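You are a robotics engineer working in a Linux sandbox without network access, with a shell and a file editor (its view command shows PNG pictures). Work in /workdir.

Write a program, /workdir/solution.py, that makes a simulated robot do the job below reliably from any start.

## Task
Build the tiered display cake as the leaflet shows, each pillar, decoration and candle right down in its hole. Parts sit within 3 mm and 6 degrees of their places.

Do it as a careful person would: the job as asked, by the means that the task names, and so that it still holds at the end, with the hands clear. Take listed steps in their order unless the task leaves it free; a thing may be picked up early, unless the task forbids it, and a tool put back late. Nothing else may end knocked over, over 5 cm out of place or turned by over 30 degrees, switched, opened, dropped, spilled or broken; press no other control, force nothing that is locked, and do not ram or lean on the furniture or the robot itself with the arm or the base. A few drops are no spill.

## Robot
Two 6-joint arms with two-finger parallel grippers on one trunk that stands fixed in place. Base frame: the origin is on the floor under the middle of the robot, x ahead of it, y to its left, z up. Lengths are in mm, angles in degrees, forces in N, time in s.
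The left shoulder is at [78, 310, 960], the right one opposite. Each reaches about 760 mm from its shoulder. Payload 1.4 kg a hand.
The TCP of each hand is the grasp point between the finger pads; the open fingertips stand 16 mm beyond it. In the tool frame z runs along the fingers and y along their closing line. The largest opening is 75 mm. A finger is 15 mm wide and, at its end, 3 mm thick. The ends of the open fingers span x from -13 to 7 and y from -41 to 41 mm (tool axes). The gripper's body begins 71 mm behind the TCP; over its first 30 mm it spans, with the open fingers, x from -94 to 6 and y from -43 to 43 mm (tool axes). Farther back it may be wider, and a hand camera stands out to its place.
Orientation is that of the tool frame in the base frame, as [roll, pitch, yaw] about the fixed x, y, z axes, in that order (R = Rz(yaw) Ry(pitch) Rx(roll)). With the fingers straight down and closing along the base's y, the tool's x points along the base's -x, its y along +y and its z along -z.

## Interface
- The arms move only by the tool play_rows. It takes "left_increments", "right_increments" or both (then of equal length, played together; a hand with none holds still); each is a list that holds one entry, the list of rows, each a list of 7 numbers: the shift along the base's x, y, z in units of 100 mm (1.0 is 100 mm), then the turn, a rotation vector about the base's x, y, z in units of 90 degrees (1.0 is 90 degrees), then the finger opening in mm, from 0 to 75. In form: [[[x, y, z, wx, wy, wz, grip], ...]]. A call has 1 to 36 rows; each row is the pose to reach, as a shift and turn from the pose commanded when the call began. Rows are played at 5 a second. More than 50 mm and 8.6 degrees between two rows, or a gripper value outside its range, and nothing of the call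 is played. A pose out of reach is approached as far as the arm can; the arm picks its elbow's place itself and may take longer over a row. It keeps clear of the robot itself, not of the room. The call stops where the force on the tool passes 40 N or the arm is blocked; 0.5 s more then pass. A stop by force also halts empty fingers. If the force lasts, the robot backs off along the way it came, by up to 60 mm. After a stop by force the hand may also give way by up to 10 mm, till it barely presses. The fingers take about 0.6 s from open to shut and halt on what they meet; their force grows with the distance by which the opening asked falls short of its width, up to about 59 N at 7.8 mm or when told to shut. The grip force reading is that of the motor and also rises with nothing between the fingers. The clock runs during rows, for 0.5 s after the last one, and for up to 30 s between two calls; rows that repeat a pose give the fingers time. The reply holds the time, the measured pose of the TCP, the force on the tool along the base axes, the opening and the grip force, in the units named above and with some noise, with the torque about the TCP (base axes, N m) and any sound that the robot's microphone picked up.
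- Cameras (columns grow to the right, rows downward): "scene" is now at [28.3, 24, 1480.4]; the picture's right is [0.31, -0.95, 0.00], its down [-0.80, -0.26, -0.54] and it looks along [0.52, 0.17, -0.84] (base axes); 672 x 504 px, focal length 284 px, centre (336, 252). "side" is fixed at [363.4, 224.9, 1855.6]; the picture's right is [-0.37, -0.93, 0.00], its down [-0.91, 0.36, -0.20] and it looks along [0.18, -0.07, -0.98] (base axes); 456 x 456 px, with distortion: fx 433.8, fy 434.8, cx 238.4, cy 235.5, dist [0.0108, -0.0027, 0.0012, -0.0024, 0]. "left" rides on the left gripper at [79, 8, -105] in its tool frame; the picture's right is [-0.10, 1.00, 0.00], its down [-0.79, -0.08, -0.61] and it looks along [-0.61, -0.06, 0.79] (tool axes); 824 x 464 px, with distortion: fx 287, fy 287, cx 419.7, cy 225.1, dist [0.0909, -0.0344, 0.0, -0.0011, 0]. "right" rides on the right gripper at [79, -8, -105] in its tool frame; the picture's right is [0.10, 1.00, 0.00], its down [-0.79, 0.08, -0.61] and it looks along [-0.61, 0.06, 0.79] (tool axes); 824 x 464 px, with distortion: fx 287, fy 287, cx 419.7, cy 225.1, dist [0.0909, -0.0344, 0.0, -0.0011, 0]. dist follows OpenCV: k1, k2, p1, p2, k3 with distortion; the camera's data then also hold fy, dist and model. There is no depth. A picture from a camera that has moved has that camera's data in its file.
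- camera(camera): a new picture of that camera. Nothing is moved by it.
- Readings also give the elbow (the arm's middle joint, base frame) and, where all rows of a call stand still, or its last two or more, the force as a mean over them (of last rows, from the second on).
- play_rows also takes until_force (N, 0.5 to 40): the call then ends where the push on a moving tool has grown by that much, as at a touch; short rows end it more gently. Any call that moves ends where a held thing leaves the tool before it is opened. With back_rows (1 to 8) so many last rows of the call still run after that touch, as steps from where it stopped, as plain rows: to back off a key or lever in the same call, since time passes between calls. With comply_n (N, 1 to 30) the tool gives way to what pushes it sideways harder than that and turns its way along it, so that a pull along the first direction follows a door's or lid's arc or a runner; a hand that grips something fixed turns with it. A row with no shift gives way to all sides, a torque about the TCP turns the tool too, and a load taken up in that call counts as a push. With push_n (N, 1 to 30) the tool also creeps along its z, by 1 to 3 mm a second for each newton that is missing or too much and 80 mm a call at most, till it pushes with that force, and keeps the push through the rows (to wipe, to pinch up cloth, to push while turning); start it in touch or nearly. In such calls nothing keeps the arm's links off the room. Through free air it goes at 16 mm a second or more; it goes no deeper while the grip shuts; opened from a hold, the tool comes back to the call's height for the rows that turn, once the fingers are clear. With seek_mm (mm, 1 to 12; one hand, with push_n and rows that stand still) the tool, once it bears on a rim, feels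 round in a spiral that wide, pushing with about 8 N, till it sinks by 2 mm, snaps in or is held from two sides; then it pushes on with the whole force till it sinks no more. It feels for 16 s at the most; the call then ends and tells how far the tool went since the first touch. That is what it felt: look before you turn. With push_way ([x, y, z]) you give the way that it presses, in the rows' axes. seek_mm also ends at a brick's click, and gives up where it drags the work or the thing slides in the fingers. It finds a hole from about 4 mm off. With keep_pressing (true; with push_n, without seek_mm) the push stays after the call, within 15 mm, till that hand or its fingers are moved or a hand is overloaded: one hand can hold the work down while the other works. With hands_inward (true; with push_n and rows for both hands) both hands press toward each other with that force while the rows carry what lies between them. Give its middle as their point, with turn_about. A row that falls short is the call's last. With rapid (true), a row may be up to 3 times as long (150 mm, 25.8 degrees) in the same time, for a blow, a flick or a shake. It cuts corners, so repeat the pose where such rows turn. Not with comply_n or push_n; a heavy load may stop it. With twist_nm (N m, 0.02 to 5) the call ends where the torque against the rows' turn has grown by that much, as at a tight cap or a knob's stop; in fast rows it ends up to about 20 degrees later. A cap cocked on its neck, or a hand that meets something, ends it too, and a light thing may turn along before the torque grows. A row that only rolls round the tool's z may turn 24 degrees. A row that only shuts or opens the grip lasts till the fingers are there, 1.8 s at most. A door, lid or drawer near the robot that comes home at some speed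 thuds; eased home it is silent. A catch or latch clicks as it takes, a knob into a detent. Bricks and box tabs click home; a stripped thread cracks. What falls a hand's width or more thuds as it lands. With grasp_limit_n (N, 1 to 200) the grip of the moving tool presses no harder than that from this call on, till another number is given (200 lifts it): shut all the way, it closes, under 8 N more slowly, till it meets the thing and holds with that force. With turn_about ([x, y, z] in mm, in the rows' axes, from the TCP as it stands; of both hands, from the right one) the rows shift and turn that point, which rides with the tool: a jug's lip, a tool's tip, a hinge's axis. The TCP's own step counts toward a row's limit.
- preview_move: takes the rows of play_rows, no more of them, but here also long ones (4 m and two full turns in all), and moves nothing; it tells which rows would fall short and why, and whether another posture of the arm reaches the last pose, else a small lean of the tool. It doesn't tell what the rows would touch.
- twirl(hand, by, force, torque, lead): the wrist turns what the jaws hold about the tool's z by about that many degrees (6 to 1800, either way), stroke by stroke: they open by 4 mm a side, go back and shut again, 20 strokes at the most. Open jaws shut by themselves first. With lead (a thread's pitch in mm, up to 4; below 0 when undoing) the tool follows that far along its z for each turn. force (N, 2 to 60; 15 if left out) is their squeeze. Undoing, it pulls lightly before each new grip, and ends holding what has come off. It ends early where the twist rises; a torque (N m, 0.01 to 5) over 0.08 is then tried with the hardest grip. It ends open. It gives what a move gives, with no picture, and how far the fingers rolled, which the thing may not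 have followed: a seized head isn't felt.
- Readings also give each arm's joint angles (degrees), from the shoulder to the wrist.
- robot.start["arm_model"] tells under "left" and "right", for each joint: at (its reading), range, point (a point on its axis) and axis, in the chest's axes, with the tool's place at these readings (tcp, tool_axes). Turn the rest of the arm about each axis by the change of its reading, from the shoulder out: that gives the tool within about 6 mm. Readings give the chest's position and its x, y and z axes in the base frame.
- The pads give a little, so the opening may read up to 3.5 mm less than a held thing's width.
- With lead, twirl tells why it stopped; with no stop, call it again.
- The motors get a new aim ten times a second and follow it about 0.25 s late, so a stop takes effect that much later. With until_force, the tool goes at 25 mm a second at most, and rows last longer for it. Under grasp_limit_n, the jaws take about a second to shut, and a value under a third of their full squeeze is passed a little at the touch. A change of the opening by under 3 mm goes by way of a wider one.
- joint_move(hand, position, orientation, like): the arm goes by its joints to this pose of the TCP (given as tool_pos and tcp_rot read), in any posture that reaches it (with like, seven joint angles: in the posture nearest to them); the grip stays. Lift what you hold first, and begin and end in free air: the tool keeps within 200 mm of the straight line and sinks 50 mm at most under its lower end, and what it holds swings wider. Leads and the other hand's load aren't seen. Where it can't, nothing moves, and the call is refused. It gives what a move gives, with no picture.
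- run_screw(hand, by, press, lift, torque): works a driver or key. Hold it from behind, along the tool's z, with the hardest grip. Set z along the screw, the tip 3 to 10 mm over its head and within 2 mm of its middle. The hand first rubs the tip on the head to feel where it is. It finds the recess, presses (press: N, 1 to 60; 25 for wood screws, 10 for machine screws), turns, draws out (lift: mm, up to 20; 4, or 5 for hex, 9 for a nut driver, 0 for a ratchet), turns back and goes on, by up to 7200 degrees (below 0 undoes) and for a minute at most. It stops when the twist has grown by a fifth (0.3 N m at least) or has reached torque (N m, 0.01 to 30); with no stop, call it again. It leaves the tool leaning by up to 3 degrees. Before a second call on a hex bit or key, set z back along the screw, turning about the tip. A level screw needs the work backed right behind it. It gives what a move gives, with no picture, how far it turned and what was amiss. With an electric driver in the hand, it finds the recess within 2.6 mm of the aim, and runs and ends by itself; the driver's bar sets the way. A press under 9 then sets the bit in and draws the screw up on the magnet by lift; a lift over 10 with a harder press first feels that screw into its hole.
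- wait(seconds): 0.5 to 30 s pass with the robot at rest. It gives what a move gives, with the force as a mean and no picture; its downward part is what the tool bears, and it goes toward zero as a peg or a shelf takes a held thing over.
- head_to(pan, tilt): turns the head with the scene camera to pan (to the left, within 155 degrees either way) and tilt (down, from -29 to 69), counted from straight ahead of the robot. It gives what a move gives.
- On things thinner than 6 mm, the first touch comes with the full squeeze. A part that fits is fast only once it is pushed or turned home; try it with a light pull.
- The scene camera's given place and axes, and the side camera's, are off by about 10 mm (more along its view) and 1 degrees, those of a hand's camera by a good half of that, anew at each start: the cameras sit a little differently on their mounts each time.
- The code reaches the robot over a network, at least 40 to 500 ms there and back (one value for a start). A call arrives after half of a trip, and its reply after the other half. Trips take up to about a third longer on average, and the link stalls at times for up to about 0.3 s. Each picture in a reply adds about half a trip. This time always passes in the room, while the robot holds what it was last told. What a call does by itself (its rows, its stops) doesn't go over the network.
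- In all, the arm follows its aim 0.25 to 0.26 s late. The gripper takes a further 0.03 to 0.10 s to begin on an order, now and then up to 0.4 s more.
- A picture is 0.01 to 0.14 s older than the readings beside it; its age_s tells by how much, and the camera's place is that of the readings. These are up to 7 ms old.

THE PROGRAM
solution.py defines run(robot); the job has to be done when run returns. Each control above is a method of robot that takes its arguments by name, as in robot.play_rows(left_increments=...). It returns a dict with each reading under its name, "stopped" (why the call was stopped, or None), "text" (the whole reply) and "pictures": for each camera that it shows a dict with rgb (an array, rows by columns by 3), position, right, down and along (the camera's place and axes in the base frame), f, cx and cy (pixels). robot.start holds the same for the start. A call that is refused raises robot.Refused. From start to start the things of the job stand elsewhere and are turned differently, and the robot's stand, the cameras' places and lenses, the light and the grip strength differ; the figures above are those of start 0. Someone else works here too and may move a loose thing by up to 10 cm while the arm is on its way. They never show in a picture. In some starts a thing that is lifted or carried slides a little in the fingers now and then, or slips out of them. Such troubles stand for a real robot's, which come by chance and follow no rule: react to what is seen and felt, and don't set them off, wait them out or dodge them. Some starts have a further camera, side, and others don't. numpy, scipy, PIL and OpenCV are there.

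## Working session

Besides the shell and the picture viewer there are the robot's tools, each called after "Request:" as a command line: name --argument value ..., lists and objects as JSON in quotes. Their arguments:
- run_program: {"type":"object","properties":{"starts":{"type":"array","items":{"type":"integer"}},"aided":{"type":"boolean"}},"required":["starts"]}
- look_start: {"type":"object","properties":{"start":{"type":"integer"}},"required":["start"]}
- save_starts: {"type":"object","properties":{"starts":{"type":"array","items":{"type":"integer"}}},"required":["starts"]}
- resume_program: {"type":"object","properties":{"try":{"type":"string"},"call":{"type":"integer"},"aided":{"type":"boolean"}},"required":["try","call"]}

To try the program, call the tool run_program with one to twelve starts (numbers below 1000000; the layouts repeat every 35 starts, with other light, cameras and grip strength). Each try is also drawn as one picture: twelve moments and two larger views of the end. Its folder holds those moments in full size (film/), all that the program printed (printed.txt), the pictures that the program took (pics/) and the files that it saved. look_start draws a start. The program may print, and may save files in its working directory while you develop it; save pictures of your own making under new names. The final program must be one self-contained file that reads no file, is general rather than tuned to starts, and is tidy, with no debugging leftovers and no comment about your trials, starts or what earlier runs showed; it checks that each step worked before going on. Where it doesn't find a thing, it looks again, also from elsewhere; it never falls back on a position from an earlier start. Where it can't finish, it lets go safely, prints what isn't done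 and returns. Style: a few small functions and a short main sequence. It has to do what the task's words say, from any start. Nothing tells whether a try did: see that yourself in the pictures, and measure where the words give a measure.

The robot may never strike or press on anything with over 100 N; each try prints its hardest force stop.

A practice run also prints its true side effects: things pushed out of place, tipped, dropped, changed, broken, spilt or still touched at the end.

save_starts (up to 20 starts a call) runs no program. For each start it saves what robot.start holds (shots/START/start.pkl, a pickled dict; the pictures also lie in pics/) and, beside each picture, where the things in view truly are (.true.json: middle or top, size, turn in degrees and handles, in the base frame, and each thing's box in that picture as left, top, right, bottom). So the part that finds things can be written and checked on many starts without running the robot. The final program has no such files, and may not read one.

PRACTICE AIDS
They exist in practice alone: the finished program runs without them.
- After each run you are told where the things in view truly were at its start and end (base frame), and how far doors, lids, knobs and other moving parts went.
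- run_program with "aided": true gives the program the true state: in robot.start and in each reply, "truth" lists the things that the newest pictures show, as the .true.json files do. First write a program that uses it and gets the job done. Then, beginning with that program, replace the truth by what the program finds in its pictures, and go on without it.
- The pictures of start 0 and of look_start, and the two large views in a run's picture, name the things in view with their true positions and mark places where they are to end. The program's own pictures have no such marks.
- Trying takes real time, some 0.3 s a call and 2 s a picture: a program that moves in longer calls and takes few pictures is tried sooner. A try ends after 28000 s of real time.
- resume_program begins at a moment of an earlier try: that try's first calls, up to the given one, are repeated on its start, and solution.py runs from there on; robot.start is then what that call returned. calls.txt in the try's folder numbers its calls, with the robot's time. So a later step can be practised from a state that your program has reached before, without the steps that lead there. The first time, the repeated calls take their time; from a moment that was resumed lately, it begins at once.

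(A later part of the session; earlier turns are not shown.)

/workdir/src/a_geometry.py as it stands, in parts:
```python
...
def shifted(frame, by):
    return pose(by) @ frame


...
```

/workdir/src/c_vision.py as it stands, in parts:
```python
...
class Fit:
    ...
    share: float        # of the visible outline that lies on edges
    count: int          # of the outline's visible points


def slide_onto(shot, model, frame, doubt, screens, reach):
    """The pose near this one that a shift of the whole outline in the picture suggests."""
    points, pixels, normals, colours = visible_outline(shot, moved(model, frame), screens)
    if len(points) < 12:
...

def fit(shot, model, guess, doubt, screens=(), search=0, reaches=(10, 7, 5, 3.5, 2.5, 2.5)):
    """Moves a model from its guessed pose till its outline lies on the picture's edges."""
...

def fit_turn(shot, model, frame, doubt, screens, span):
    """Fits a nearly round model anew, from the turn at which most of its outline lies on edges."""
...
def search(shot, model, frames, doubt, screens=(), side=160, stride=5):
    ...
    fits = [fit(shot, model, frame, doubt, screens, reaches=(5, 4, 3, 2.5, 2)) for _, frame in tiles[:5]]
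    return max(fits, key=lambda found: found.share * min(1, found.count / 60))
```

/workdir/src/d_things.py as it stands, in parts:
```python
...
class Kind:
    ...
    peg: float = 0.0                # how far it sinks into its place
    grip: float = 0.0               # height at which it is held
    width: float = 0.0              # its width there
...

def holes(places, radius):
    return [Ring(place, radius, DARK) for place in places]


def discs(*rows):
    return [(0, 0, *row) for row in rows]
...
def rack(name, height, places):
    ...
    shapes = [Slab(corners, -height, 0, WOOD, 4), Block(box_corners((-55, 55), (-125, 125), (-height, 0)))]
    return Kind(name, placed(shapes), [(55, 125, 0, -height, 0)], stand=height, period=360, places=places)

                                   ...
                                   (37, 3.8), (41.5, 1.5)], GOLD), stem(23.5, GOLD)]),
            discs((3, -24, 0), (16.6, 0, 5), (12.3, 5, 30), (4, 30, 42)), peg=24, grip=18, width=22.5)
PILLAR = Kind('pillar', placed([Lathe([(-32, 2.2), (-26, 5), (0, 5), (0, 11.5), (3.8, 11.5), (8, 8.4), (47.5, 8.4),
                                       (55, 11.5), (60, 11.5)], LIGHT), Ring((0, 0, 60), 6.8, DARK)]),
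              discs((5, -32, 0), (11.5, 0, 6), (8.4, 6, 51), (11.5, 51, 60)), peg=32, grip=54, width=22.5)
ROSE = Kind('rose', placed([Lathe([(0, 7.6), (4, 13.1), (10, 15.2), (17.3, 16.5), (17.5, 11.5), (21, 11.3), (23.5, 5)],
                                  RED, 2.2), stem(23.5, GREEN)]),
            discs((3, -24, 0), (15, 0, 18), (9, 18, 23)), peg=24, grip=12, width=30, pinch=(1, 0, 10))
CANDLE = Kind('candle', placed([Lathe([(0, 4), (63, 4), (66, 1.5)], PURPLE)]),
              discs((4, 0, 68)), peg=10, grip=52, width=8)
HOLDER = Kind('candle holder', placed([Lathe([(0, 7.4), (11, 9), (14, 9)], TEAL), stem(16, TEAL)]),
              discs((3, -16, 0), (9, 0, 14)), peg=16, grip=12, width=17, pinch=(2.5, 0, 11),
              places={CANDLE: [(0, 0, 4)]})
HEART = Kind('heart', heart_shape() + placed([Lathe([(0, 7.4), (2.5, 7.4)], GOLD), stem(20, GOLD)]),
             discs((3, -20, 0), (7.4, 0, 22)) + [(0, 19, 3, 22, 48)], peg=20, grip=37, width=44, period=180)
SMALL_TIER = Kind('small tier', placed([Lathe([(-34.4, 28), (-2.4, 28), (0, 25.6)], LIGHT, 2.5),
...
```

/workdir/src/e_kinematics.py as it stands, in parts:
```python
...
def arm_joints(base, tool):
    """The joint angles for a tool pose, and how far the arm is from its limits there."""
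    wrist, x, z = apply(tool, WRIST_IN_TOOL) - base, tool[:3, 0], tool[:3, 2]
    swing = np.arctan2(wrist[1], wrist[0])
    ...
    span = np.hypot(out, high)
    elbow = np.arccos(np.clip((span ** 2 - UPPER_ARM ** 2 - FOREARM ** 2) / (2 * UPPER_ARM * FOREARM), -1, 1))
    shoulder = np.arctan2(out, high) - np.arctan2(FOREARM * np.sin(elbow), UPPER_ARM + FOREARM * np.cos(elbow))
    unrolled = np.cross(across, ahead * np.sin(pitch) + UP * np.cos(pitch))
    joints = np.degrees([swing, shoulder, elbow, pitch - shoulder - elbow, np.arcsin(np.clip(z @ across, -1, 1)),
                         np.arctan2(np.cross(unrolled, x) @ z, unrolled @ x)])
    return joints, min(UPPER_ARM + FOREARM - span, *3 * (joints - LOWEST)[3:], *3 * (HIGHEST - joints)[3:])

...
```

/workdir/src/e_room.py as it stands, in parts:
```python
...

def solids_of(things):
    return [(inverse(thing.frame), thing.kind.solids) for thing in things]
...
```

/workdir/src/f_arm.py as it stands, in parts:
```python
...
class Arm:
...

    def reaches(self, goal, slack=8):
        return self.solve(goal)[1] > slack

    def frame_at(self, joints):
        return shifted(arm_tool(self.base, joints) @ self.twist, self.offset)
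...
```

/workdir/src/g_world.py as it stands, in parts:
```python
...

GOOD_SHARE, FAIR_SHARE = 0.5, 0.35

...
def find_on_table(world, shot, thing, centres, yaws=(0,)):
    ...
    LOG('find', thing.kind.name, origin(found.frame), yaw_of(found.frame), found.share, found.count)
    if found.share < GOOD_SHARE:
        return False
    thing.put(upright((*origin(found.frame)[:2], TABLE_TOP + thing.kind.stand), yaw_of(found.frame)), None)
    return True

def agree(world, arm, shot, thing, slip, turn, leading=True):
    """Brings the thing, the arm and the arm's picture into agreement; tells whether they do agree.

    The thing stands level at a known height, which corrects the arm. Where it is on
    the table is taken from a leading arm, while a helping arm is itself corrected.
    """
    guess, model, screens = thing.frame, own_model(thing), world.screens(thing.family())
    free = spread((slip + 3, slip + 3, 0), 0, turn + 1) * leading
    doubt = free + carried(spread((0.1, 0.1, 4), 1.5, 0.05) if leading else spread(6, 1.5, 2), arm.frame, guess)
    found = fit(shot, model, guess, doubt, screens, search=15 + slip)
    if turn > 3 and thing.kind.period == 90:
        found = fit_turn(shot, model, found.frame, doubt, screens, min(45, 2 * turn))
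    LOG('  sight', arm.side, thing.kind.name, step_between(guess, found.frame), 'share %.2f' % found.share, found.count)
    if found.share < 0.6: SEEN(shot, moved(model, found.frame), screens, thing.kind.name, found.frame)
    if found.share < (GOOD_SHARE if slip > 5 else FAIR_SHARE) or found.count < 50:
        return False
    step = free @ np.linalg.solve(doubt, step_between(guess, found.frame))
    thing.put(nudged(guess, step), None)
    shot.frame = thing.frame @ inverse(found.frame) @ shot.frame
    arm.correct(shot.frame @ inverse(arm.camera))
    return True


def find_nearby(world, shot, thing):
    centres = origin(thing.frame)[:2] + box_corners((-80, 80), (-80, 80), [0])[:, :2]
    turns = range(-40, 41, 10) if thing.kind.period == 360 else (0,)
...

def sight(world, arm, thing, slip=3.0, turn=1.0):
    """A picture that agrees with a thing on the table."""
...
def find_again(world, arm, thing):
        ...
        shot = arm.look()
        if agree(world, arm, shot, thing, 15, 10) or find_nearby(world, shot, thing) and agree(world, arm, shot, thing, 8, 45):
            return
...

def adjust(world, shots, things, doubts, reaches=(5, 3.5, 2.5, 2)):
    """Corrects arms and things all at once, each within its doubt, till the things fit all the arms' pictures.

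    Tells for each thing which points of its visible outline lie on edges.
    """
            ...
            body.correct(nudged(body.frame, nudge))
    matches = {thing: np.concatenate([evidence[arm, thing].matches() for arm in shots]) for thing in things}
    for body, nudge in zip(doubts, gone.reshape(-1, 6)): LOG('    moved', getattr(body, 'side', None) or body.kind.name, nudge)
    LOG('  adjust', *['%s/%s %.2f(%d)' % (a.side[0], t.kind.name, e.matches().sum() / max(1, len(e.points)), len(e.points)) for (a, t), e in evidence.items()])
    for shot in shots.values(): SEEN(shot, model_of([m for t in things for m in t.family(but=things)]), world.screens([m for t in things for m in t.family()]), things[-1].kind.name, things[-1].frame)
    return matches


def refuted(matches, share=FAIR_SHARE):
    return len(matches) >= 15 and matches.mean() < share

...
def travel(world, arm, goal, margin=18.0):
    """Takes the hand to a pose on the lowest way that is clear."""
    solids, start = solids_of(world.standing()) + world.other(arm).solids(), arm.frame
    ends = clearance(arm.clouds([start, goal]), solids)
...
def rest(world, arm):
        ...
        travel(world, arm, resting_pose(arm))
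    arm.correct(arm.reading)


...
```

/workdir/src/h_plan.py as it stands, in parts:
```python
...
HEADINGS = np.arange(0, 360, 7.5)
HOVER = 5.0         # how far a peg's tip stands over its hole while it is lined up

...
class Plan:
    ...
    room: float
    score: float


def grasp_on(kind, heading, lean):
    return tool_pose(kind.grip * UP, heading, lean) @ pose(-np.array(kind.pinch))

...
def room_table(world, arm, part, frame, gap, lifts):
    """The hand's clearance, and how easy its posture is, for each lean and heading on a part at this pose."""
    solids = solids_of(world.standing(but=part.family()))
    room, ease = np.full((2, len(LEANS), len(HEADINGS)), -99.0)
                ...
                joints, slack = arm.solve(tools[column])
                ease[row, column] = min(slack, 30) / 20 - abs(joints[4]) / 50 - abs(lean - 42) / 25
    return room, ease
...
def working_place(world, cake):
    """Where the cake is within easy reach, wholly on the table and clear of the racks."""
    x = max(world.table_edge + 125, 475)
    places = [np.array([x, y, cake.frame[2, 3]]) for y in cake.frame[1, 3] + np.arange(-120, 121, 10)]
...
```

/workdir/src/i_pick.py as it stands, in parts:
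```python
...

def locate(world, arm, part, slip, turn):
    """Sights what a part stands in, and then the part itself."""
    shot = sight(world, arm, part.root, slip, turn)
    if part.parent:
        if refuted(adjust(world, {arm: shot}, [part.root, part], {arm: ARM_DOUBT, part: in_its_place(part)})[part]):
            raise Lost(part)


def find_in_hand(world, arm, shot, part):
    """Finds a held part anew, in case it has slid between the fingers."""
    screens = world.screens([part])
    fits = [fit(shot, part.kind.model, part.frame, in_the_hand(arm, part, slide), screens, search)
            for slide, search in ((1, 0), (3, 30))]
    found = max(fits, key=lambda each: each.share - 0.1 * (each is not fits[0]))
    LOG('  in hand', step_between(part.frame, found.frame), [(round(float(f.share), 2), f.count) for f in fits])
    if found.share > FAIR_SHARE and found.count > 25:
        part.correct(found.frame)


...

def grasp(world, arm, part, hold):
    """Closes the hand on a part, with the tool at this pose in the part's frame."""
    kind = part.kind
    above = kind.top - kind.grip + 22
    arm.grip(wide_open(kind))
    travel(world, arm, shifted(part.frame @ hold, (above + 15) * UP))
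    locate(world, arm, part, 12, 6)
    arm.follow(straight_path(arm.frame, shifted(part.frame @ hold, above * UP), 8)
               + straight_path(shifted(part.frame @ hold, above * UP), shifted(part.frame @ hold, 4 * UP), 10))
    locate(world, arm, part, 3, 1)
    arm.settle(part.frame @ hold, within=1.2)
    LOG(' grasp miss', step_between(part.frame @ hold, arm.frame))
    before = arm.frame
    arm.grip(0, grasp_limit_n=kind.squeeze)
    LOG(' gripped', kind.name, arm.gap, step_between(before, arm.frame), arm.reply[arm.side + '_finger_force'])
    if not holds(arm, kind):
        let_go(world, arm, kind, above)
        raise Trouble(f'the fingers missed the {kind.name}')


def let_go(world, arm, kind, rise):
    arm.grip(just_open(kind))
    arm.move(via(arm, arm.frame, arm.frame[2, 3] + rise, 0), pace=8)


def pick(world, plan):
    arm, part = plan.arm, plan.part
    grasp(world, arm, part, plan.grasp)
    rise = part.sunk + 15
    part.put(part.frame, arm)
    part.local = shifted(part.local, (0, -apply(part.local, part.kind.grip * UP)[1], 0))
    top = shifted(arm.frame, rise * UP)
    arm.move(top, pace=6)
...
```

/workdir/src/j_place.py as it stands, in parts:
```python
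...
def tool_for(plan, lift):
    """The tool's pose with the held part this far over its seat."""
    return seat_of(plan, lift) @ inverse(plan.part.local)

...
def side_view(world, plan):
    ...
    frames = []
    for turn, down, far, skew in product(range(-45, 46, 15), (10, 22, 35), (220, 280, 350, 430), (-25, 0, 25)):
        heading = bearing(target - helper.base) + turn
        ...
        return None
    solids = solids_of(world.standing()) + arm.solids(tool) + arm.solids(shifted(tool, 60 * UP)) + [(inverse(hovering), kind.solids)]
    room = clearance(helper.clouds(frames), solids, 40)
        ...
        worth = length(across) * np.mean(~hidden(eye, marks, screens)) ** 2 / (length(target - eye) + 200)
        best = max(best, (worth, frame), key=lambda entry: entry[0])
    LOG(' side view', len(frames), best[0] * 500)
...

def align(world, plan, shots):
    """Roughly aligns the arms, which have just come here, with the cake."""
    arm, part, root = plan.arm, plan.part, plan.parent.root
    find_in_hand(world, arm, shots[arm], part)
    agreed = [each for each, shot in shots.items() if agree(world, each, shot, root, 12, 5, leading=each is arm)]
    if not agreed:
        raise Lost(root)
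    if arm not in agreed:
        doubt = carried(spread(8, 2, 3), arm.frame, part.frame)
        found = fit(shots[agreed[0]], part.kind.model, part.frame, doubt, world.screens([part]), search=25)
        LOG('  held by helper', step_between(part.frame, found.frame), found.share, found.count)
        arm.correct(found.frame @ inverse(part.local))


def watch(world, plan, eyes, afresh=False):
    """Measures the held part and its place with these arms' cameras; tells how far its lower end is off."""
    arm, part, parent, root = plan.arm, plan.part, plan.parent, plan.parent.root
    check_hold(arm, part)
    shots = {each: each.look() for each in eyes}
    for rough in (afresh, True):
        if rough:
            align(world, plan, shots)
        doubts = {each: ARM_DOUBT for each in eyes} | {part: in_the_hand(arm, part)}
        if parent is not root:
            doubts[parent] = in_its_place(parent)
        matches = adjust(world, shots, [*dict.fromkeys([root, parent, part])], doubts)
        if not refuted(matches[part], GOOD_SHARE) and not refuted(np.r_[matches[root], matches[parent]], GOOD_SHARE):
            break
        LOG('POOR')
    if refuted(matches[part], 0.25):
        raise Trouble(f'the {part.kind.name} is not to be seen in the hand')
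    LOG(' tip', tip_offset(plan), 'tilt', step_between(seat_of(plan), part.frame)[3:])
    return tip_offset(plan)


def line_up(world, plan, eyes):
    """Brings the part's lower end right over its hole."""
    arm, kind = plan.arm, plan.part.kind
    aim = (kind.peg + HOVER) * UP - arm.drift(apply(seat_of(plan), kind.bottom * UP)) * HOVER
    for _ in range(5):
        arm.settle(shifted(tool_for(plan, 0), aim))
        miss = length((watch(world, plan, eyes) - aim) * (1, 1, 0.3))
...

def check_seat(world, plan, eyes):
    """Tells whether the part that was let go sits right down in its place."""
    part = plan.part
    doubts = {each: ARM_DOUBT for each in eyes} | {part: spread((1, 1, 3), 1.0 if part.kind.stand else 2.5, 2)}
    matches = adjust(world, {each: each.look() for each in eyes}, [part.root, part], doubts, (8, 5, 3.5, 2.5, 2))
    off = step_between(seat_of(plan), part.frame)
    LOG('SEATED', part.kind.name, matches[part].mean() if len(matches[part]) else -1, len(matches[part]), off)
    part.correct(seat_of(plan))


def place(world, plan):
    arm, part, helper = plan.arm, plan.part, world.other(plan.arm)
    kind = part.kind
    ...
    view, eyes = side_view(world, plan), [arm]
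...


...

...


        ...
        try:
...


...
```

```bash
cd /workdir/w; python3 - <<'E'
from ed import *
# vision
between('c_vision.py','def fit(shot','def fit_turn','''def fit(shot, model, guess, doubt, screens=(), search=0, reaches=(10, 7, 5, 3.5, 2.5, 2.5), start=None):
    """Moves a model from its guessed pose till its outline lies on the picture's edges."""
    frame = guess if start is None else start
    if search:
        frame = slide_onto(shot, model, frame, doubt, screens, search)
    for reach in reaches:
        seen = Evidence(shot, moved(model, frame), screens, reach)
        if len(seen.points) < 12:
            return Fit(guess, 0.0, 0)
        step = robust_step([seen], seen.jacobian(frame), np.linalg.inv(doubt), step_between(frame, guess), reach)
        frame = nudged(frame, step)
    return Fit(frame, seen.matches().mean(), len(seen.points))


def fit_widely(shot, model, guess, doubt, screens, search):
    """The best of several fits, begun at the guess and at poses strewn round it."""
    best, chance = fit(shot, model, guess, doubt, screens, search=15), np.random.default_rng(0)
    for attempt in range(6):
        if best.share > (0.8 if attempt < 3 else 0.6):
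            break
        strewn = chance.multivariate_normal(np.zeros(6), doubt) * min(attempt, 0.75)
        start = nudged(best.frame if best.share > 0.4 else guess, strewn)
        found = fit(shot, model, guess, doubt, screens, search, (18, 14, 10, 7, 5, 3.5, 2.5, 2.5), start)
        if found.worth > best.worth + 0.01:
            best = found
    return best


''')
sub('c_vision.py',"""    count: int          # of the outline's visible points
""","""    count: int          # of the outline's visible points

    @property
    def worth(self):
        return self.share * min(1, self.count / 60)
""")
sub('c_vision.py',"key=lambda found: found.share * min(1, found.count / 60))","key=lambda found: found.worth)")
# things
sub('d_things.py',"    grip: float = 0.0 ","    bore: float = 0.0               # the radius of its hole\n    grip: float = 0.0 ")
between('d_things.py','def holes','def discs','''def holes(places, radius):
    return [Ring((x, y, 0), radius, DARK) for x, y, _ in places]


''')
sub('d_things.py',"    return Kind(name, placed(shapes), [(55","    shapes += [hole for part, spots in places.items() for hole in holes(spots, part.bore)]\n    return Kind(name, placed(shapes), [(55")
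sub('d_things.py',"peg=24, grip=18, width=22.5)","peg=24, bore=4, grip=22, width=22)")
sub('d_things.py',"peg=32, grip=54","peg=32, bore=6.1, grip=54")
sub('d_things.py',"discs((3, -24, 0), (15, 0, 18), (9, 18, 23)), peg=24, grip=12,","discs((3, -24, 0), (15.5, 0, 18), (10, 18, 23)), peg=24, bore=4, grip=14,")
sub('d_things.py',"peg=10, grip=52","peg=10, bore=5, grip=52")
sub('d_things.py',"peg=16, grip=12","peg=16, bore=3.6, grip=12")
sub('d_things.py',"peg=20, grip=37","peg=20, bore=3.8, grip=37")
# kinematics
sub('e_kinematics.py',"""    elbow = np.arccos(np.clip((span ** 2 - UPPER_ARM ** 2 - FOREARM ** 2) / (2 * UPPER_ARM * FOREARM), -1, 1))
""","""    elbow = np.arccos(np.clip((span ** 2 - UPPER_ARM ** 2 - FOREARM ** 2) / (2 * UPPER_ARM * FOREARM), -1, 0.99))
""")
sub('e_kinematics.py',"*3 * (HIGHEST - joints)[3:])","*3 * (HIGHEST - joints)[2:])")
sub('e_room.py',"def solids_of","TRUNK = np.eye(4), [(45, 170, 40, 600, 1500)]\n\n\ndef solids_of")
sub('f_arm.py',"""    def frame_at(self""","""    def tipped(self, goal, pivot):
        \"\"\"The goal, tipped toward the shoulder about a point by the few degrees that it takes to reach it.\"\"\"
        axis = unit(np.cross(pivot - self.base, UP))
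        frames = [pose(pivot, tilt * axis) @ pose(-pivot) @ goal for tilt in np.arange(0, 4.1, 0.5)]
        return next((frame for frame in frames if self.joints(frame)[2] > 13), frames[-1])

    def frame_at(self""")
# world
between('g_world.py','def agree','def find_nearby','''def agree(world, arm, shot, thing, slip, turn, leading=True):
    """Brings the thing, the arm and the arm's picture into agreement; tells whether they do agree.

    The thing stands level at a known height, which corrects the arm. Where it is on
    the table is taken from a leading arm, while a helping arm is itself corrected.
    """
    guess, model, screens = thing.frame, own_model(thing), world.screens(thing.family())
    free = spread((slip + 2, slip + 2, 0), 0, turn + 1) * leading
    own = spread((0.1, 0.1, slip / 2 + 2), slip / 6 + 1, 0.05) if leading else spread(slip, slip / 4, slip / 3)
    doubt = free + carried(own, arm.frame, guess)
    found = fit_widely(shot, model, guess, doubt, screens, 7 * slip)
    if turn > 5 and thing.kind.period == 90:
        found = fit_turn(shot, model, found.frame, doubt, screens, min(45, 2 * turn))
    LOG('  sight', arm.side, thing.kind.name, step_between(guess, found.frame), 'share %.2f' % found.share, found.count)
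    if found.share < 0.6: SEEN(shot, moved(model, found.frame), screens, thing.kind.name, found.frame)
    if found.share < GOOD_SHARE or found.count < 50:
        return False
    step = free @ np.linalg.solve(doubt, step_between(guess, found.frame))
    thing.put(nudged(guess, step), None)
    shot.frame = thing.frame @ inverse(found.frame) @ shot.frame
    arm.correct(shot.frame @ inverse(arm.camera))
    return True


''')
sub('g_world.py',"GOOD_SHARE, FAIR_SHARE = 0.5, 0.35","GOOD_SHARE, FAIR_SHARE = 0.45, 0.35")
sub('g_world.py',"    if found.share < GOOD_SHARE:\n        return False\n    thing.put(upright(","    if found.share < 0.5:\n        return False\n    thing.put(upright(")
sub('g_world.py',"def sight(world, arm, thing, slip=3.0, turn=1.0):","def sight(world, arm, thing, slip, turn):")
sub('g_world.py',"agree(world, arm, shot, thing, 15, 10) or","agree(world, arm, shot, thing, 10, 10) or")
sub('g_world.py',"    Tells for each thing which points of its visible outline lie on edges.","    Tells for each arm and thing which points of the visible outline lie on edges.")
sub('g_world.py',"reaches=(5, 3.5, 2.5, 2)):","reaches=(7, 5, 3.5, 2.5, 2)):")
sub('g_world.py',"    matches = {thing: np.concatenate([evidence[arm, thing].matches() for arm in shots]) for thing in things}\n","")
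sub('g_world.py',"    return matches\n","    return {key: seen.matches() for key, seen in evidence.items()}\n")
sub('g_world.py',"    return len(matches) >= 15 and","    return len(matches) >= 20 and")
sub('g_world.py',"world.other(arm).solids(), arm.frame","world.other(arm).solids() + [TRUNK], arm.frame")
sub('g_world.py',"    arm.correct(arm.reading)\n","")
# plan
sub('h_plan.py',"solids = solids_of(world.standing(but=part.family()))","solids = solids_of(world.standing(but=part.family())) + [TRUNK]")
sub('h_plan.py',"ease[row, column] = min(slack, 30) / 20","ease[row, column] = min(slack, 30) / 8")
sub('h_plan.py',"x = max(world.table_edge + 125, 475)","x = max(world.table_edge + 130, WORK_X)")
sub('h_plan.py',"HOVER = 5.0 ","WORK_X = 455\nHOVER = 5.0 ")
E
cat > feas3.py <<'E'
from lib import *
lay=pickle.load(open('lay.pkl','rb')); edge=pickle.load(open('edge.pkl','rb'))
class Rb: pass
def mkworld(s):
    r=Rb(); r.start=pickle.load(open(f'../shots/{s}/start.pkl','rb')); W=World(r)
    L=lay[s]; lv=lambda k,kind:upright((*origin(L[k])[:2],740+kind.stand),yaw_of(L[k]))
    cake=Thing(LARGE_TIER,lv('cake',LARGE_TIER)); hr=full_rack(HIGH_RACK); hr.put(lv('L',HIGH_RACK),None); lr=full_rack(LOW_RACK); lr.put(lv('R',LOW_RACK),None)
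    W.things=[cake,hr,lr,Thing(PINK_TIER,lv('pink',PINK_TIER)),Thing(SMALL_TIER,lv('small',SMALL_TIER))]; W.table_edge=320; return W
E
cat > feas4.py <<'E'
from lib import *
exec(open('feas3.py').read().replace('from lib import *',''))
WORK_X=float(sys.argv[1])
for s in map(int,sys.argv[2:]):
    W=mkworld(s); cake,hr,lr,pink,small=W.things; t0=time.time(); line='%2d'%s
    def do(kind,parent,show=True,only=None):
        global line
        places=sorted(parent.kind.places[kind],key=lambda p:-length(apply(parent.frame,p)-W.left.base))
        for k,p in enumerate(places):
            parts=[t for t in W.standing() if t.kind is kind and t.root is not cake]
            if only is not None and k not in only: parts[0].put(parent.frame@pose(p),parent); continue
            pl=best_plan(W,W.arms,parts,parent,p); sl=min(pl.arm.solve(f@pl.grasp)[1] for f in (pl.part.frame,shifted(parent.frame@pl.seat,UP*(kind.peg+5))))
            pl.part.put(parent.frame@pl.seat,parent)
            if pl.room<6 or sl<22 or kind is SMALL_TIER: line+=' |%s%d%s %.0f/%.0f l%d s%d'%(kind.name[-6:-3],k,pl.arm.side[0].upper(),pl.note[3],pl.note[4],pl.note[0],sl)
    do(BELL,cake); wp=working_place(W,cake); line+=' '+str(wp[:2].round()); cake.put(upright(wp,yaw_of(cake.frame)),None)
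    do(PILLAR,cake,only=(0,3)); do(ROSE,cake); do(PINK_TIER,cake); do(SMALL_TIER,pink); do(HOLDER,pink)
    for h in sorted([c for c in pink.children if c.kind is HOLDER],key=lambda h:-length(origin(h.frame)-W.left.base)): do(CANDLE,h)
    do(HEART,small); print(line,flush=True)
E
export OMP_NUM_THREADS=1 OPENBLAS_NUM_THREADS=1; (timeout 570 python3 feas4.py 455 $(seq 0 9) > f1.txt &  timeout 570 python3 feas4.py 475 $(seq 0 9) > f2.txt; wait); cat f1.txt; echo; cat f2.txt
```

```text
 0 [455. 190.] |l t0L 23/25 l50 s13 |hol0L 10/2 l25 s25 |hol2L 10/7 l45 s16 |can0L 12/12 l65 s18
 1 [455. 147.] |l t0R 21/25 l50 s11 |hol0L 10/2 l25 s30
 2 [455. 183.] |l t0L 23/25 l50 s40 |hol0L 9/4 l20 s12 |hol1R 10/9 l50 s21 |hol2L 10/7 l45 s20 |can0R 14/13 l65 s20 |can0R 25/11 l60 s19
 3 [455. 207.] |l t0R 11/25 l55 s16
 4 [455. 167.] |l t0L 21/25 l50 s25 |hol0L 10/2 l25 s21 |hol2L 10/8 l45 s19
 5 [455. 186.] |l t0R 23/25 l50 s10 |hol0L 10/4 l20 s16
 6 [455. 187.] |l t0L 23/25 l50 s15 |hol0L 9/4 l20 s17 |hol1R 10/9 l55 s20 |hol2L 10/8 l40 s15

 0 [455. 190.] |l t0L 23/25 l50 s13 |hol0L 10/2 l25 s25 |hol2L 10/7 l45 s16 |can0L 12/12 l65 s18
 1 [455. 147.] |l t0R 21/25 l50 s11 |hol0L 10/2 l25 s30
 2 [455. 183.] |l t0L 23/25 l50 s40 |hol0L 9/4 l20 s12 |hol1R 10/9 l50 s21 |hol2L 10/7 l45 s20 |can0R 14/13 l65 s20 |can0R 25/11 l60 s19
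 3 [455. 207.] |l t0R 11/25 l55 s16
 4 [455. 167.] |l t0L 21/25 l50 s25 |hol0L 10/2 l25 s21 |hol2L 10/8 l45 s19
 5 [455. 186.] |l t0R 23/25 l50 s10 |hol0L 10/4 l20 s16
 6 [455. 187.] |l t0L 23/25 l50 s15 |hol0L 9/4 l20 s17 |hol1R 10/9 l55 s20 |hol2L 10/8 l40 s15
```

```bash
cd /workdir/w; cat > t2.py <<'E'
from feas3 import *
for s in range(35):
    W=mkworld(s); cake,hr,lr,pink,small=W.things; line='%2d cake %s pink %s small %s'%(s,origin(cake.frame)[:2].round(),origin(pink.frame)[:2].round(),origin(small.frame)[:2].round())
    wp=working_place(W,cake); cake.put(upright(wp,yaw_of(cake.frame)),None); line+=' work %s'%wp[:2].round()
    for t in (pink,small):
      if t is small: pink.put(cake.frame@pose((0,0,121)),cake)
      for arm in W.arms:
        sol=solids_of(W.standing(but=[t])); best=(-99,)
        for lean in (40,45,50,55,60,65):
            hs=bearing(origin(t.frame)-arm.base)+np.arange(-30,31,7.5); T=[pose(origin(t.frame))@grasp_on(t.kind,h,lean) for h in hs]
            room=clearance(arm.clouds(T,75),sol)
            for f,r in zip(T,room):
                if r>6: best=max(best,(round(arm.solve(f)[1]),lean,round(r)))
        line+=' %s%s'%(arm.side[0],best)
    print(line)
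E
python3 t2.py | sed 's/\.//g; s/np.float64//g'
```

```text
 0 cake [548 180] pink [686 412] small [652 -44] work [455 190] l(107, 65, 12) r(-99,) l(29, 55, 7) r(6, 40, 6)
 1 cake [583 167] pink [632 411] small [669 -26] work [455 147] l(139, 60, 8) r(-99,) l(17, 55, 7) r(23, 55, 7)
 2 cake [562 173] pink [654 413] small [633 -20] work [455 183] l(138, 65, 27) r(-99,) l(58, 55, 7) r(53, 55, 7)
 3 cake [562 197] pink [641 437] small [702 -60] work [455 207] l(131, 60, 13) r(-99,) l(-22, 55, 7) r(22, 55, 7)
 4 cake [540 197] pink [662 434] small [654   4] work [455 167] l(125, 65, 26) r(-99,) l(45, 55, 7) r(23, 55, 7)
 5 cake [600 196] pink [634 428] small [640 -70] work [455 186] l(140, 60, 11) r(-99,) l(26, 55, 7) r(67, 55, 7)
 6 cake [607 187] pink [594 423] small [650 -44] work [455 187] l(157, 55, 25) r(-99,) l(32, 55, 7) r(47, 55, 7)
 7 cake [565 170] pink [707 398] small [659 -16] work [455 180] l(87, 65, 14) r(-99,) l(37, 55, 7) r(45, 55, 7)
 8 cake [526 242] pink [645 476] small [637 -41] work [455 232] l(130, 65, 12) r(-99,) l(30, 55, 7) r(19, 40, 6)
 9 cake [572 154] pink [598 372] small [658 -74] work [455 164] l(155, 55, 22) r(-99,) l(7, 55, 7) r(62, 55, 7)
10 cake [558 154] pink [662 408] small [598 -26] work [455 144] l(110, 60, 10) r(-99,) l(61, 55, 7) r(40, 40, 7)
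11 cake [539 229] pink [594 455] small [670  39] work [455 199] l(156, 60, 30) r(-99,) l(49, 55, 7) r(4, 55, 7)
12 cake [597 146] pink [625 449] small [638 -56] work [455 146] l(117, 60, 13) r(-99,) l(35, 55, 7) r(73, 55, 7)
13 cake [545 181] pink [631 448] small [622 -83] work [455 191] l(138, 60, 11) r(-99,) l(34, 55, 7) r(-99,)
14 cake [584 152] pink [700 397] small [674 -64] work [455 142] l(94, 65, 29) r(-99,) l(0, 55, 7) r(35, 50, 6)
15 cake [593 192] pink [607 443] small [632 -22] work [455 192] l(155, 60, 13) r(-99,) l(57, 55, 7) r(8, 40, 17)
16 cake [651 177] pink [725 423] small [705 -40] work [455 177] l(64, 65, 8) r(-99,) l(-15, 55, 7) r(17, 55, 7)
17 cake [553 177] pink [613 414] small [666 -41] work [455 197] l(157, 60, 13) r(-99,) l(17, 55, 7) r(31, 55, 7)
18 cake [592 156] pink [622 428] small [653 -22] work [455 156] l(144, 60, 8) r(-99,) l(38, 55, 6) r(36, 55, 7)
19 cake [604 155] pink [607 408] small [650 -34] work [455 175] l(155, 60, 16) r(-99,) l(36, 55, 7) r(29, 50, 8)
20 cake [598 195] pink [609 408] small [668 -26] work [455 175] l(156, 60, 8) r(-99,) l(24, 55, 7) r(34, 55, 7)
21 cake [546 129] pink [618 401] small [ 580 -120] work [455 139] l(154, 60, 13) r(-99,) l(46, 55, 7) r(93, 40, 7)
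22 cake [576 179] pink [614 454] small [653 -17] work [455 169] l(157, 65, 8) r(-99,) l(42, 55, 6) r(34, 55, 7)
23 cake [612 191] pink [717 436] small [634 -91] work [455 191] l(71, 65, 19) r(-99,) l(18, 55, 6) r(79, 55, 7)
24 cake [602 188] pink [628 404] small [683  21] work [455 178] l(150, 60, 13) r(-99,) l(30, 55, 6) r(12, 55, 7)
25 cake [564 171] pink [671 396] small [611 -58] work [455 191] l(124, 65, 17) r(-99,) l(33, 55, 7) r(58, 40, 7)
26 cake [613 175] pink [627 396] small [630 -67] work [455 195] l(157, 65, 28) r(-99,) l(35, 55, 7) r(74, 55, 7)
27 cake [592 186] pink [632 416] small [716 -50] work [455 146] l(137, 60, 11) r(-99,) l(-35, 55, 7) r(13, 55, 7)
28 cake [562 153] pink [627 390] small [622 -60] work [455 183] l(152, 65, 12) r(-99,) l(47, 55, 7) r(79, 55, 7)
29 cake [571 169] pink [656 404] small [594 -88] work [455 169] l(137, 65, 14) r(-99,) l(53, 55, 7) r(115, 55, 7)
30 cake [603 160] pink [628 406] small [671 -27] work [455 180] l(150, 60, 8) r(-99,) l(21, 55, 7) r(32, 55, 7)
31 cake [593 166] pink [614 427] small [687 -56] work [455 156] l(145, 60, 13) r(-99,) l(-7, 55, 7) r(29, 55, 7)
32 cake [607 170] pink [695 462] small [674 -95] work [455 190] l(72, 60, 13) r(-99,) l(-16, 55, 7) r(49, 50, 7)
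33 cake [574 156] pink [668 399] small [704 -82] work [455 156] l(97, 60, 8) r(-99,) l(-34, 55, 7) r(29, 55, 7)
34 cake [604 164] pink [617 452] small [594 -13] work [455 174] l(157, 65, 6) r(-99,) l(57, 45, 7) r(70, 50, 12)
```

```bash
cd /workdir/w; cat > t2.py <<'E'
from feas3 import *
W=mkworld(0); cake,hr,lr,pink,small=W.things; cake.put(upright(working_place(W,cake),yaw_of(cake.frame)),None)
import cProfile,pstats
cProfile.run('best_plan(W,W.arms,[t for t in hr.children if t.kind is ROSE],cake,LARGE_TIER.places[ROSE][0])','/tmp/p')
pstats.Stats('/tmp/p').sort_stats('cumtime').print_stats(16)
E
python3 t2.py | cut -c1-120
```

```text
Mon Dec 21 23:01:54 2026    /tmp/p

         4682571 function calls (4674005 primitive calls) in 8.432 seconds

   Ordered by: cumulative time
   List reduced from 145 to 16 due to restriction <16>

   ncalls  tottime  percall  cumtime  percall filename:lineno(function)
        1    0.000    0.000    8.432    8.432 {built-in method builtins.exec}
        1    0.000    0.000    8.432    8.432 <string>:1(<module>)
        1    0.005    0.005    8.432    8.432 src:1220(best_plan)
       10    0.086    0.009    8.424    0.842 src:1195(room_table)
    13874    0.085    0.000    4.592    0.000 src:835(solve)
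    13874    0.995    0.000    4.151    0.000 src:715(arm_joints)
     8516    0.009    0.000    2.739    0.000 src:841(reaches)
      152    0.059    0.000    2.300    0.015 src:930(clouds)
      152    0.971    0.006    2.030    0.013 src:762(clearance)
     3572    0.011    0.000    1.303    0.000 src:838(joints)
    47932    0.730    0.000    0.937    0.000 src:16(pose)
     3572    0.105    0.000    0.629    0.000 src:741(link_points)
    24166    0.097    0.000    0.625    0.000 src:45(shifted)
```

```bash
cd /workdir/w; python3 - <<'E'
from ed import *
between('e_kinematics.py',"    wrist, x, z =","    pitch =","""    wrist, (x, y, z) = apply(tool, WRIST_IN_TOOL) - base, tool[:3, :3].T
    swing = np.arctan2(wrist[1], wrist[0])
    ahead, across = np.array([[np.cos(swing), np.sin(swing), 0], [-np.sin(swing), np.cos(swing), 0]])
""")
sub('e_kinematics.py',"np.cross(across, ahead * np.sin(pitch) + UP * np.cos(pitch))","ahead * np.cos(pitch) - UP * np.sin(pitch)")
sub('e_kinematics.py',"np.arctan2(np.cross(unrolled, x) @ z, unrolled @ x)","np.arctan2(-unrolled @ y, unrolled @ x)")
sub('a_geometry.py',"    return pose(by) @ frame\n","    result = frame.copy()\n    result[:3, 3] += by\n    return result\n")
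sub('f_arm.py',"def reaches(self, goal, slack=8):","def reaches(self, goal, slack=4):")
sub('h_plan.py',"WORK_X = 455\n","")
sub('h_plan.py',"WORK_X)","455)")
sub('h_plan.py',"""    score: float
""","""    score: float

    def __post_init__(self):
        self.source = self.part.parent, self.part.local
""")
between('i_pick.py','def locate','def find_in_hand','''def locate(world, arm, part, slip, turn):
    """Sights what a part stands in, and then the part itself."""
    shot = sight(world, arm, part.root, slip, turn)
    if part.parent:
        adjust(world, {arm: shot}, [part.root, part], {arm: ARM_DOUBT, part: in_its_place(part)}, (5, 3.5, 2.5, 2))


def stands_as_planned(world, plan):
    """Looks at the part from well above; tells whether it stands where the plan has it."""
    arm, part, before = plan.arm, plan.part, plan.part.frame
    rest(world, world.other(arm))
    tool = part.frame @ plan.grasp
    travel(world, arm, via(arm, tool, tool[2, 3] + 110, 70))
    sight(world, arm, part.root, 11, 6)
    return length(origin(part.frame) - origin(before)) < 12


''')
between('i_pick.py','def grasp(','def pick(','''def grasp(world, arm, part, hold):
    """Closes the hand on a part, with the tool at this pose in the part's frame."""
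    kind = part.kind
    above = kind.top - kind.grip + 22

    def tool(lift):
        return arm.tipped(shifted(part.frame @ hold, lift * UP), apply(part.frame, kind.grip * UP) + lift * UP)

    arm.grip(wide_open(kind))
    travel(world, arm, tool(above + 10))
    locate(world, arm, part, 7, 3)
    arm.follow(straight_path(arm.frame, tool(above), 8) + straight_path(tool(above), tool(4), 10))
    locate(world, arm, part, 3, 1)
    arm.settle(tool(0), within=1.2)
    LOG(' grasp miss', step_between(part.frame @ hold, arm.frame))
    before = arm.frame
    arm.grip(0, grasp_limit_n=kind.squeeze)
    LOG(' gripped', kind.name, arm.gap, step_between(before, arm.frame), arm.reply[arm.side + '_finger_force'])
    if not holds(arm, kind):
        let_go(arm, kind)
        raise Trouble(f'the fingers missed the {kind.name}')


def let_go(arm, kind):
    arm.grip(max(just_open(kind), arm.gap + 6))
    arm.move(via(arm, arm.frame, arm.frame[2, 3] + kind.top - kind.grip + 22, 0), pace=8)


''')
sub('i_pick.py',"""    grasp(world, arm, part, plan.grasp)
""","""    rest(world, world.other(arm))
    grasp(world, arm, part, plan.grasp)
""")
sub('i_pick.py',"top = shifted(arm.frame, rise * UP)","top = arm.tipped(shifted(arm.frame, rise * UP), origin(part.frame) + rise * UP)")
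sub('k_shift.py',"let_go(world, arm, BELL, 46)","let_go(arm, BELL)")
sub('j_place.py',"    return seat_of(plan, lift) @ inverse(plan.part.local)","    seat = seat_of(plan, lift)\n    return plan.arm.tipped(seat @ inverse(plan.part.local), apply(seat, plan.part.kind.bottom * UP))")
sub('j_place.py',"(220, 280, 350, 430), (-25, 0, 25))","(220, 280, 350, 430), (0, -20, 20))")
sub('j_place.py',"+ [(inverse(hovering), kind.solids)]","+ [(inverse(hovering), kind.solids), TRUNK]")
sub('j_place.py',"        best = max(best, (worth, frame), key=lambda entry: entry[0])","        best = max(best, (worth, frame), key=lambda entry: round(entry[0], 8))")
between('j_place.py','def align','def line_up','''def align(world, plan, shots):
    """Roughly aligns the arms with the cake; drops the helper's picture if it does not agree."""
    arm, part, root = plan.arm, plan.part, plan.parent.root
    find_in_hand(world, arm, shots[arm], part)
    agreed = [each for each, shot in shots.items() if agree(world, each, shot, root, 10, 3, leading=each is arm)]
    if not agreed:
        raise Lost(root)
    if arm not in agreed:
        doubt = carried(spread(8, 2, 3), arm.frame, part.frame)
        found = fit_widely(shots[agreed[0]], part.kind.model, part.frame, doubt, world.screens([part]), 35)
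        LOG('  held by helper', step_between(part.frame, found.frame), found.share, found.count)
        arm.correct(found.frame @ inverse(part.local))
    return {each: shot for each, shot in shots.items() if each is arm or each in agreed}


def watch(world, plan, eyes, afresh=False):
    """Measures the held part and its place with these arms' cameras; tells how far its lower end is off."""
    arm, part, parent, root = plan.arm, plan.part, plan.parent, plan.parent.root
    check_hold(arm, part)
    shots = {each: each.look() for each in eyes}
    for rough in (afresh, True):
        if rough:
            shots = align(world, plan, shots)
        doubts = {each: ARM_DOUBT for each in shots} | {part: in_the_hand(arm, part)}
        if parent is not root:
            doubts[parent] = in_its_place(parent)
        matches = adjust(world, shots, [*dict.fromkeys([root, parent, part])], doubts)
        if not any(refuted(matches[each, part]) or refuted(np.r_[matches[each, root], matches[each, parent]], GOOD_SHARE)
                   for each in shots):
            break
        LOG('POOR')
    if refuted(np.concatenate([matches[each, part] for each in shots]), 0.25):
        raise Trouble(f'the {part.kind.name} is not to be seen in the hand')
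    LOG(' tip', tip_offset(plan), 'tilt', step_between(seat_of(plan), part.frame)[3:])
    return tip_offset(plan)


''')
sub('j_place.py',"arm.settle(shifted(tool_for(plan, 0), aim))","arm.settle(shifted(tool_for(plan, aim[2]), aim * (1, 1, 0)))")
between('j_place.py','def check_seat','def empty_places','''def check_seat(world, plan, eyes):
    """Makes sure that the part which was let go sits right down in its place."""
    part = plan.part
    doubts = {each: ARM_DOUBT for each in eyes} | {part: spread((1, 1, 3), 1.0 if part.kind.stand else 2.5, 2)}
    matches = adjust(world, {each: each.look() for each in eyes}, [part.root, part], doubts, (8, 5, 3.5, 2.5, 2))
    off, seen = step_between(seat_of(plan), part.frame), np.concatenate([matches[each, part] for each in eyes])
    LOG('SEATED', part.kind.name, seen.mean() if len(seen) else -1, len(seen), off)
    if refuted(seen) or off[2] > 2.5 or length(off[:2]) > 3 or length(off[3:5]) > 5:
        LOG('NOTE not seated')
    part.correct(seat_of(plan))


def place(world, plan):
    arm, part, helper = plan.arm, plan.part, world.other(plan.arm)
    kind = part.kind
    travel(world, arm, via(arm, tool_for(plan, kind.peg + 25), 0, 0))
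    view, eyes = side_view(world, plan), [arm]
    if view is not None:
        travel(world, helper, view)
        eyes.append(helper)
    watch(world, plan, eyes, afresh=True)
    arm.move(tool_for(plan, kind.peg + HOVER + 5), pace=8)
    if not any(insert(world, plan, eyes) for _ in range(3)):
        raise Trouble(f'the {kind.name} did not go into its place')
    part.put(seat_of(plan), plan.parent)
    let_go(arm, kind)
    check_seat(world, plan, eyes)


''')
between('j_place.py','def recover','def fill','''def recover(world, plan, trouble):
    arm = plan.arm
    LOG('TROUBLE', trouble)
    CHECK(world, 'trouble')
    if isinstance(trouble, Lost) and trouble.thing.parent is arm:
        raise trouble
    back_off(world, arm)
    rest(world, world.other(arm))
    if isinstance(trouble, Lost):
        find_again(world, arm, trouble.thing.root)


def install(world, parent, kind, spot):
    """Takes a part of this kind to a place on the parent, trying again after a mishap."""
    plan = None
    for _ in range(5):
        try:
            if not plan or plan.part.parent is not plan.arm:
                parts = [thing for thing in world.standing() if thing.kind is kind and thing.root is not parent.root]
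                plan = best_plan(world, world.arms, parts, parent, spot)
                LOG('PLAN', kind.name, plan.arm.side, np.array(plan.note), origin(plan.part.frame))
                if not stands_as_planned(world, plan):
                    plan = best_plan(world, world.arms, parts, parent, spot)
                    LOG('REPLAN', kind.name, plan.arm.side, np.array(plan.note), origin(plan.part.frame))
                if plan.room < -3:
                    break
                pick(world, plan)
            return place(world, plan)
        except Trouble as trouble:
            recover(world, plan, trouble)
    raise Trouble(f'a {kind.name} could not be put in its place')


''')
sub('z_main.py',"""    travel(world, world.left, lookout(world.left, origin(things[0].frame), 0))
    sight(world, world.left, things[0], 15, 40)
""","""    find_again(world, world.left, things[0])
""")
sub('g_world.py',"agree(world, arm, shot, thing, 10, 10) or","agree(world, arm, shot, thing, 10, 25) or")
sub('g_world.py',"agree(world, arm, shot, thing, 8, 45)","agree(world, arm, shot, thing, 8, 25)")
s=open('/workdir/src/z_main.py').read()
s=s.replace("def run(robot):\n    world = START(robot)\n","def build(world):\n")
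s+='''

def run(robot):
    world = START(robot)
    try:
        build(world)
    except Trouble as trouble:
        LOG('TROUBLE final', trouble)
        CHECK(world, 'gave up')
        print('Not done:', trouble)
'''
open('/workdir/src/z_main.py','w').write(s)
E
cat > t2.py <<'E'
from cases import *
ims=[]
for r,call,n,k in (('024_start2',211,80,3),('024_start1',None,213,4),('024_start1',None,279,4),('024_start1',None,266,4),('024_start7',None,233,3)):
    s=seen(r,n); rack=Thing((HIGH_RACK if k==3 else LOW_RACK)); 
    # rack pose from the part's frame: try each place
    best=None
    for kind,spots in rack.kind.places.items():
        if kind.name==s.name:
            for p in spots:
                f=fit(s,rack.kind.model,s.frames[0]@pose(-np.array(p,float)),spread(3,1,2),reaches=(6,4,3,2))
                if not best or f.worth>best.worth: best=f
    pix=visible_outline(s,moved(rack.kind.model,best.frame))[1]; p=s.size-1-pix
    ims.append(draw(s,[pix[::2]],None,1.8,label='%.2f'%best.share))
sheet(ims,width=1500)
E
python3 t2.py
```

```text
(no output)
```

View /workdir/w/a.png

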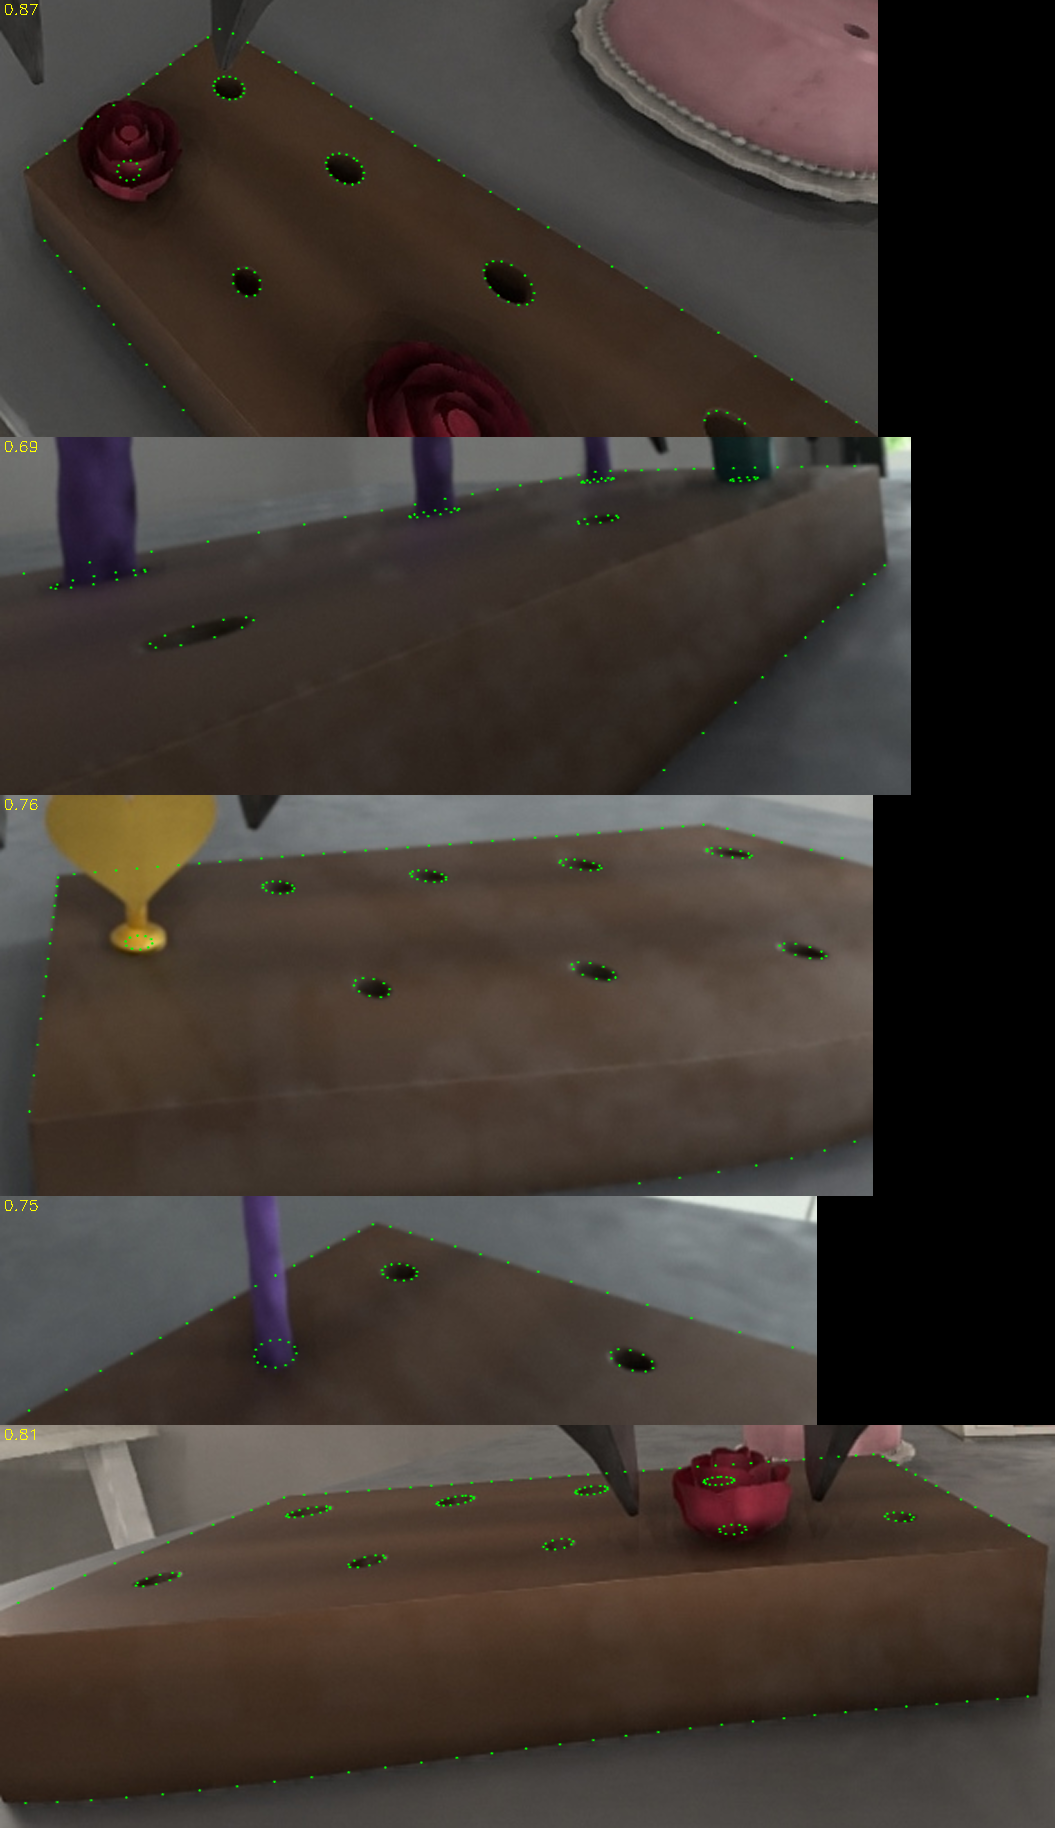

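```bash
cd /workdir/w; python3 - <<'E'
from ed import *
sub('d_things.py',"bore=4,","bore=3.8,",0); sub('d_things.py',"bore=6.1","bore=5.8"); sub('d_things.py',"bore=5,","bore=4.7,")
E
cd ..; w/build.sh
```

```text
(no output)
```

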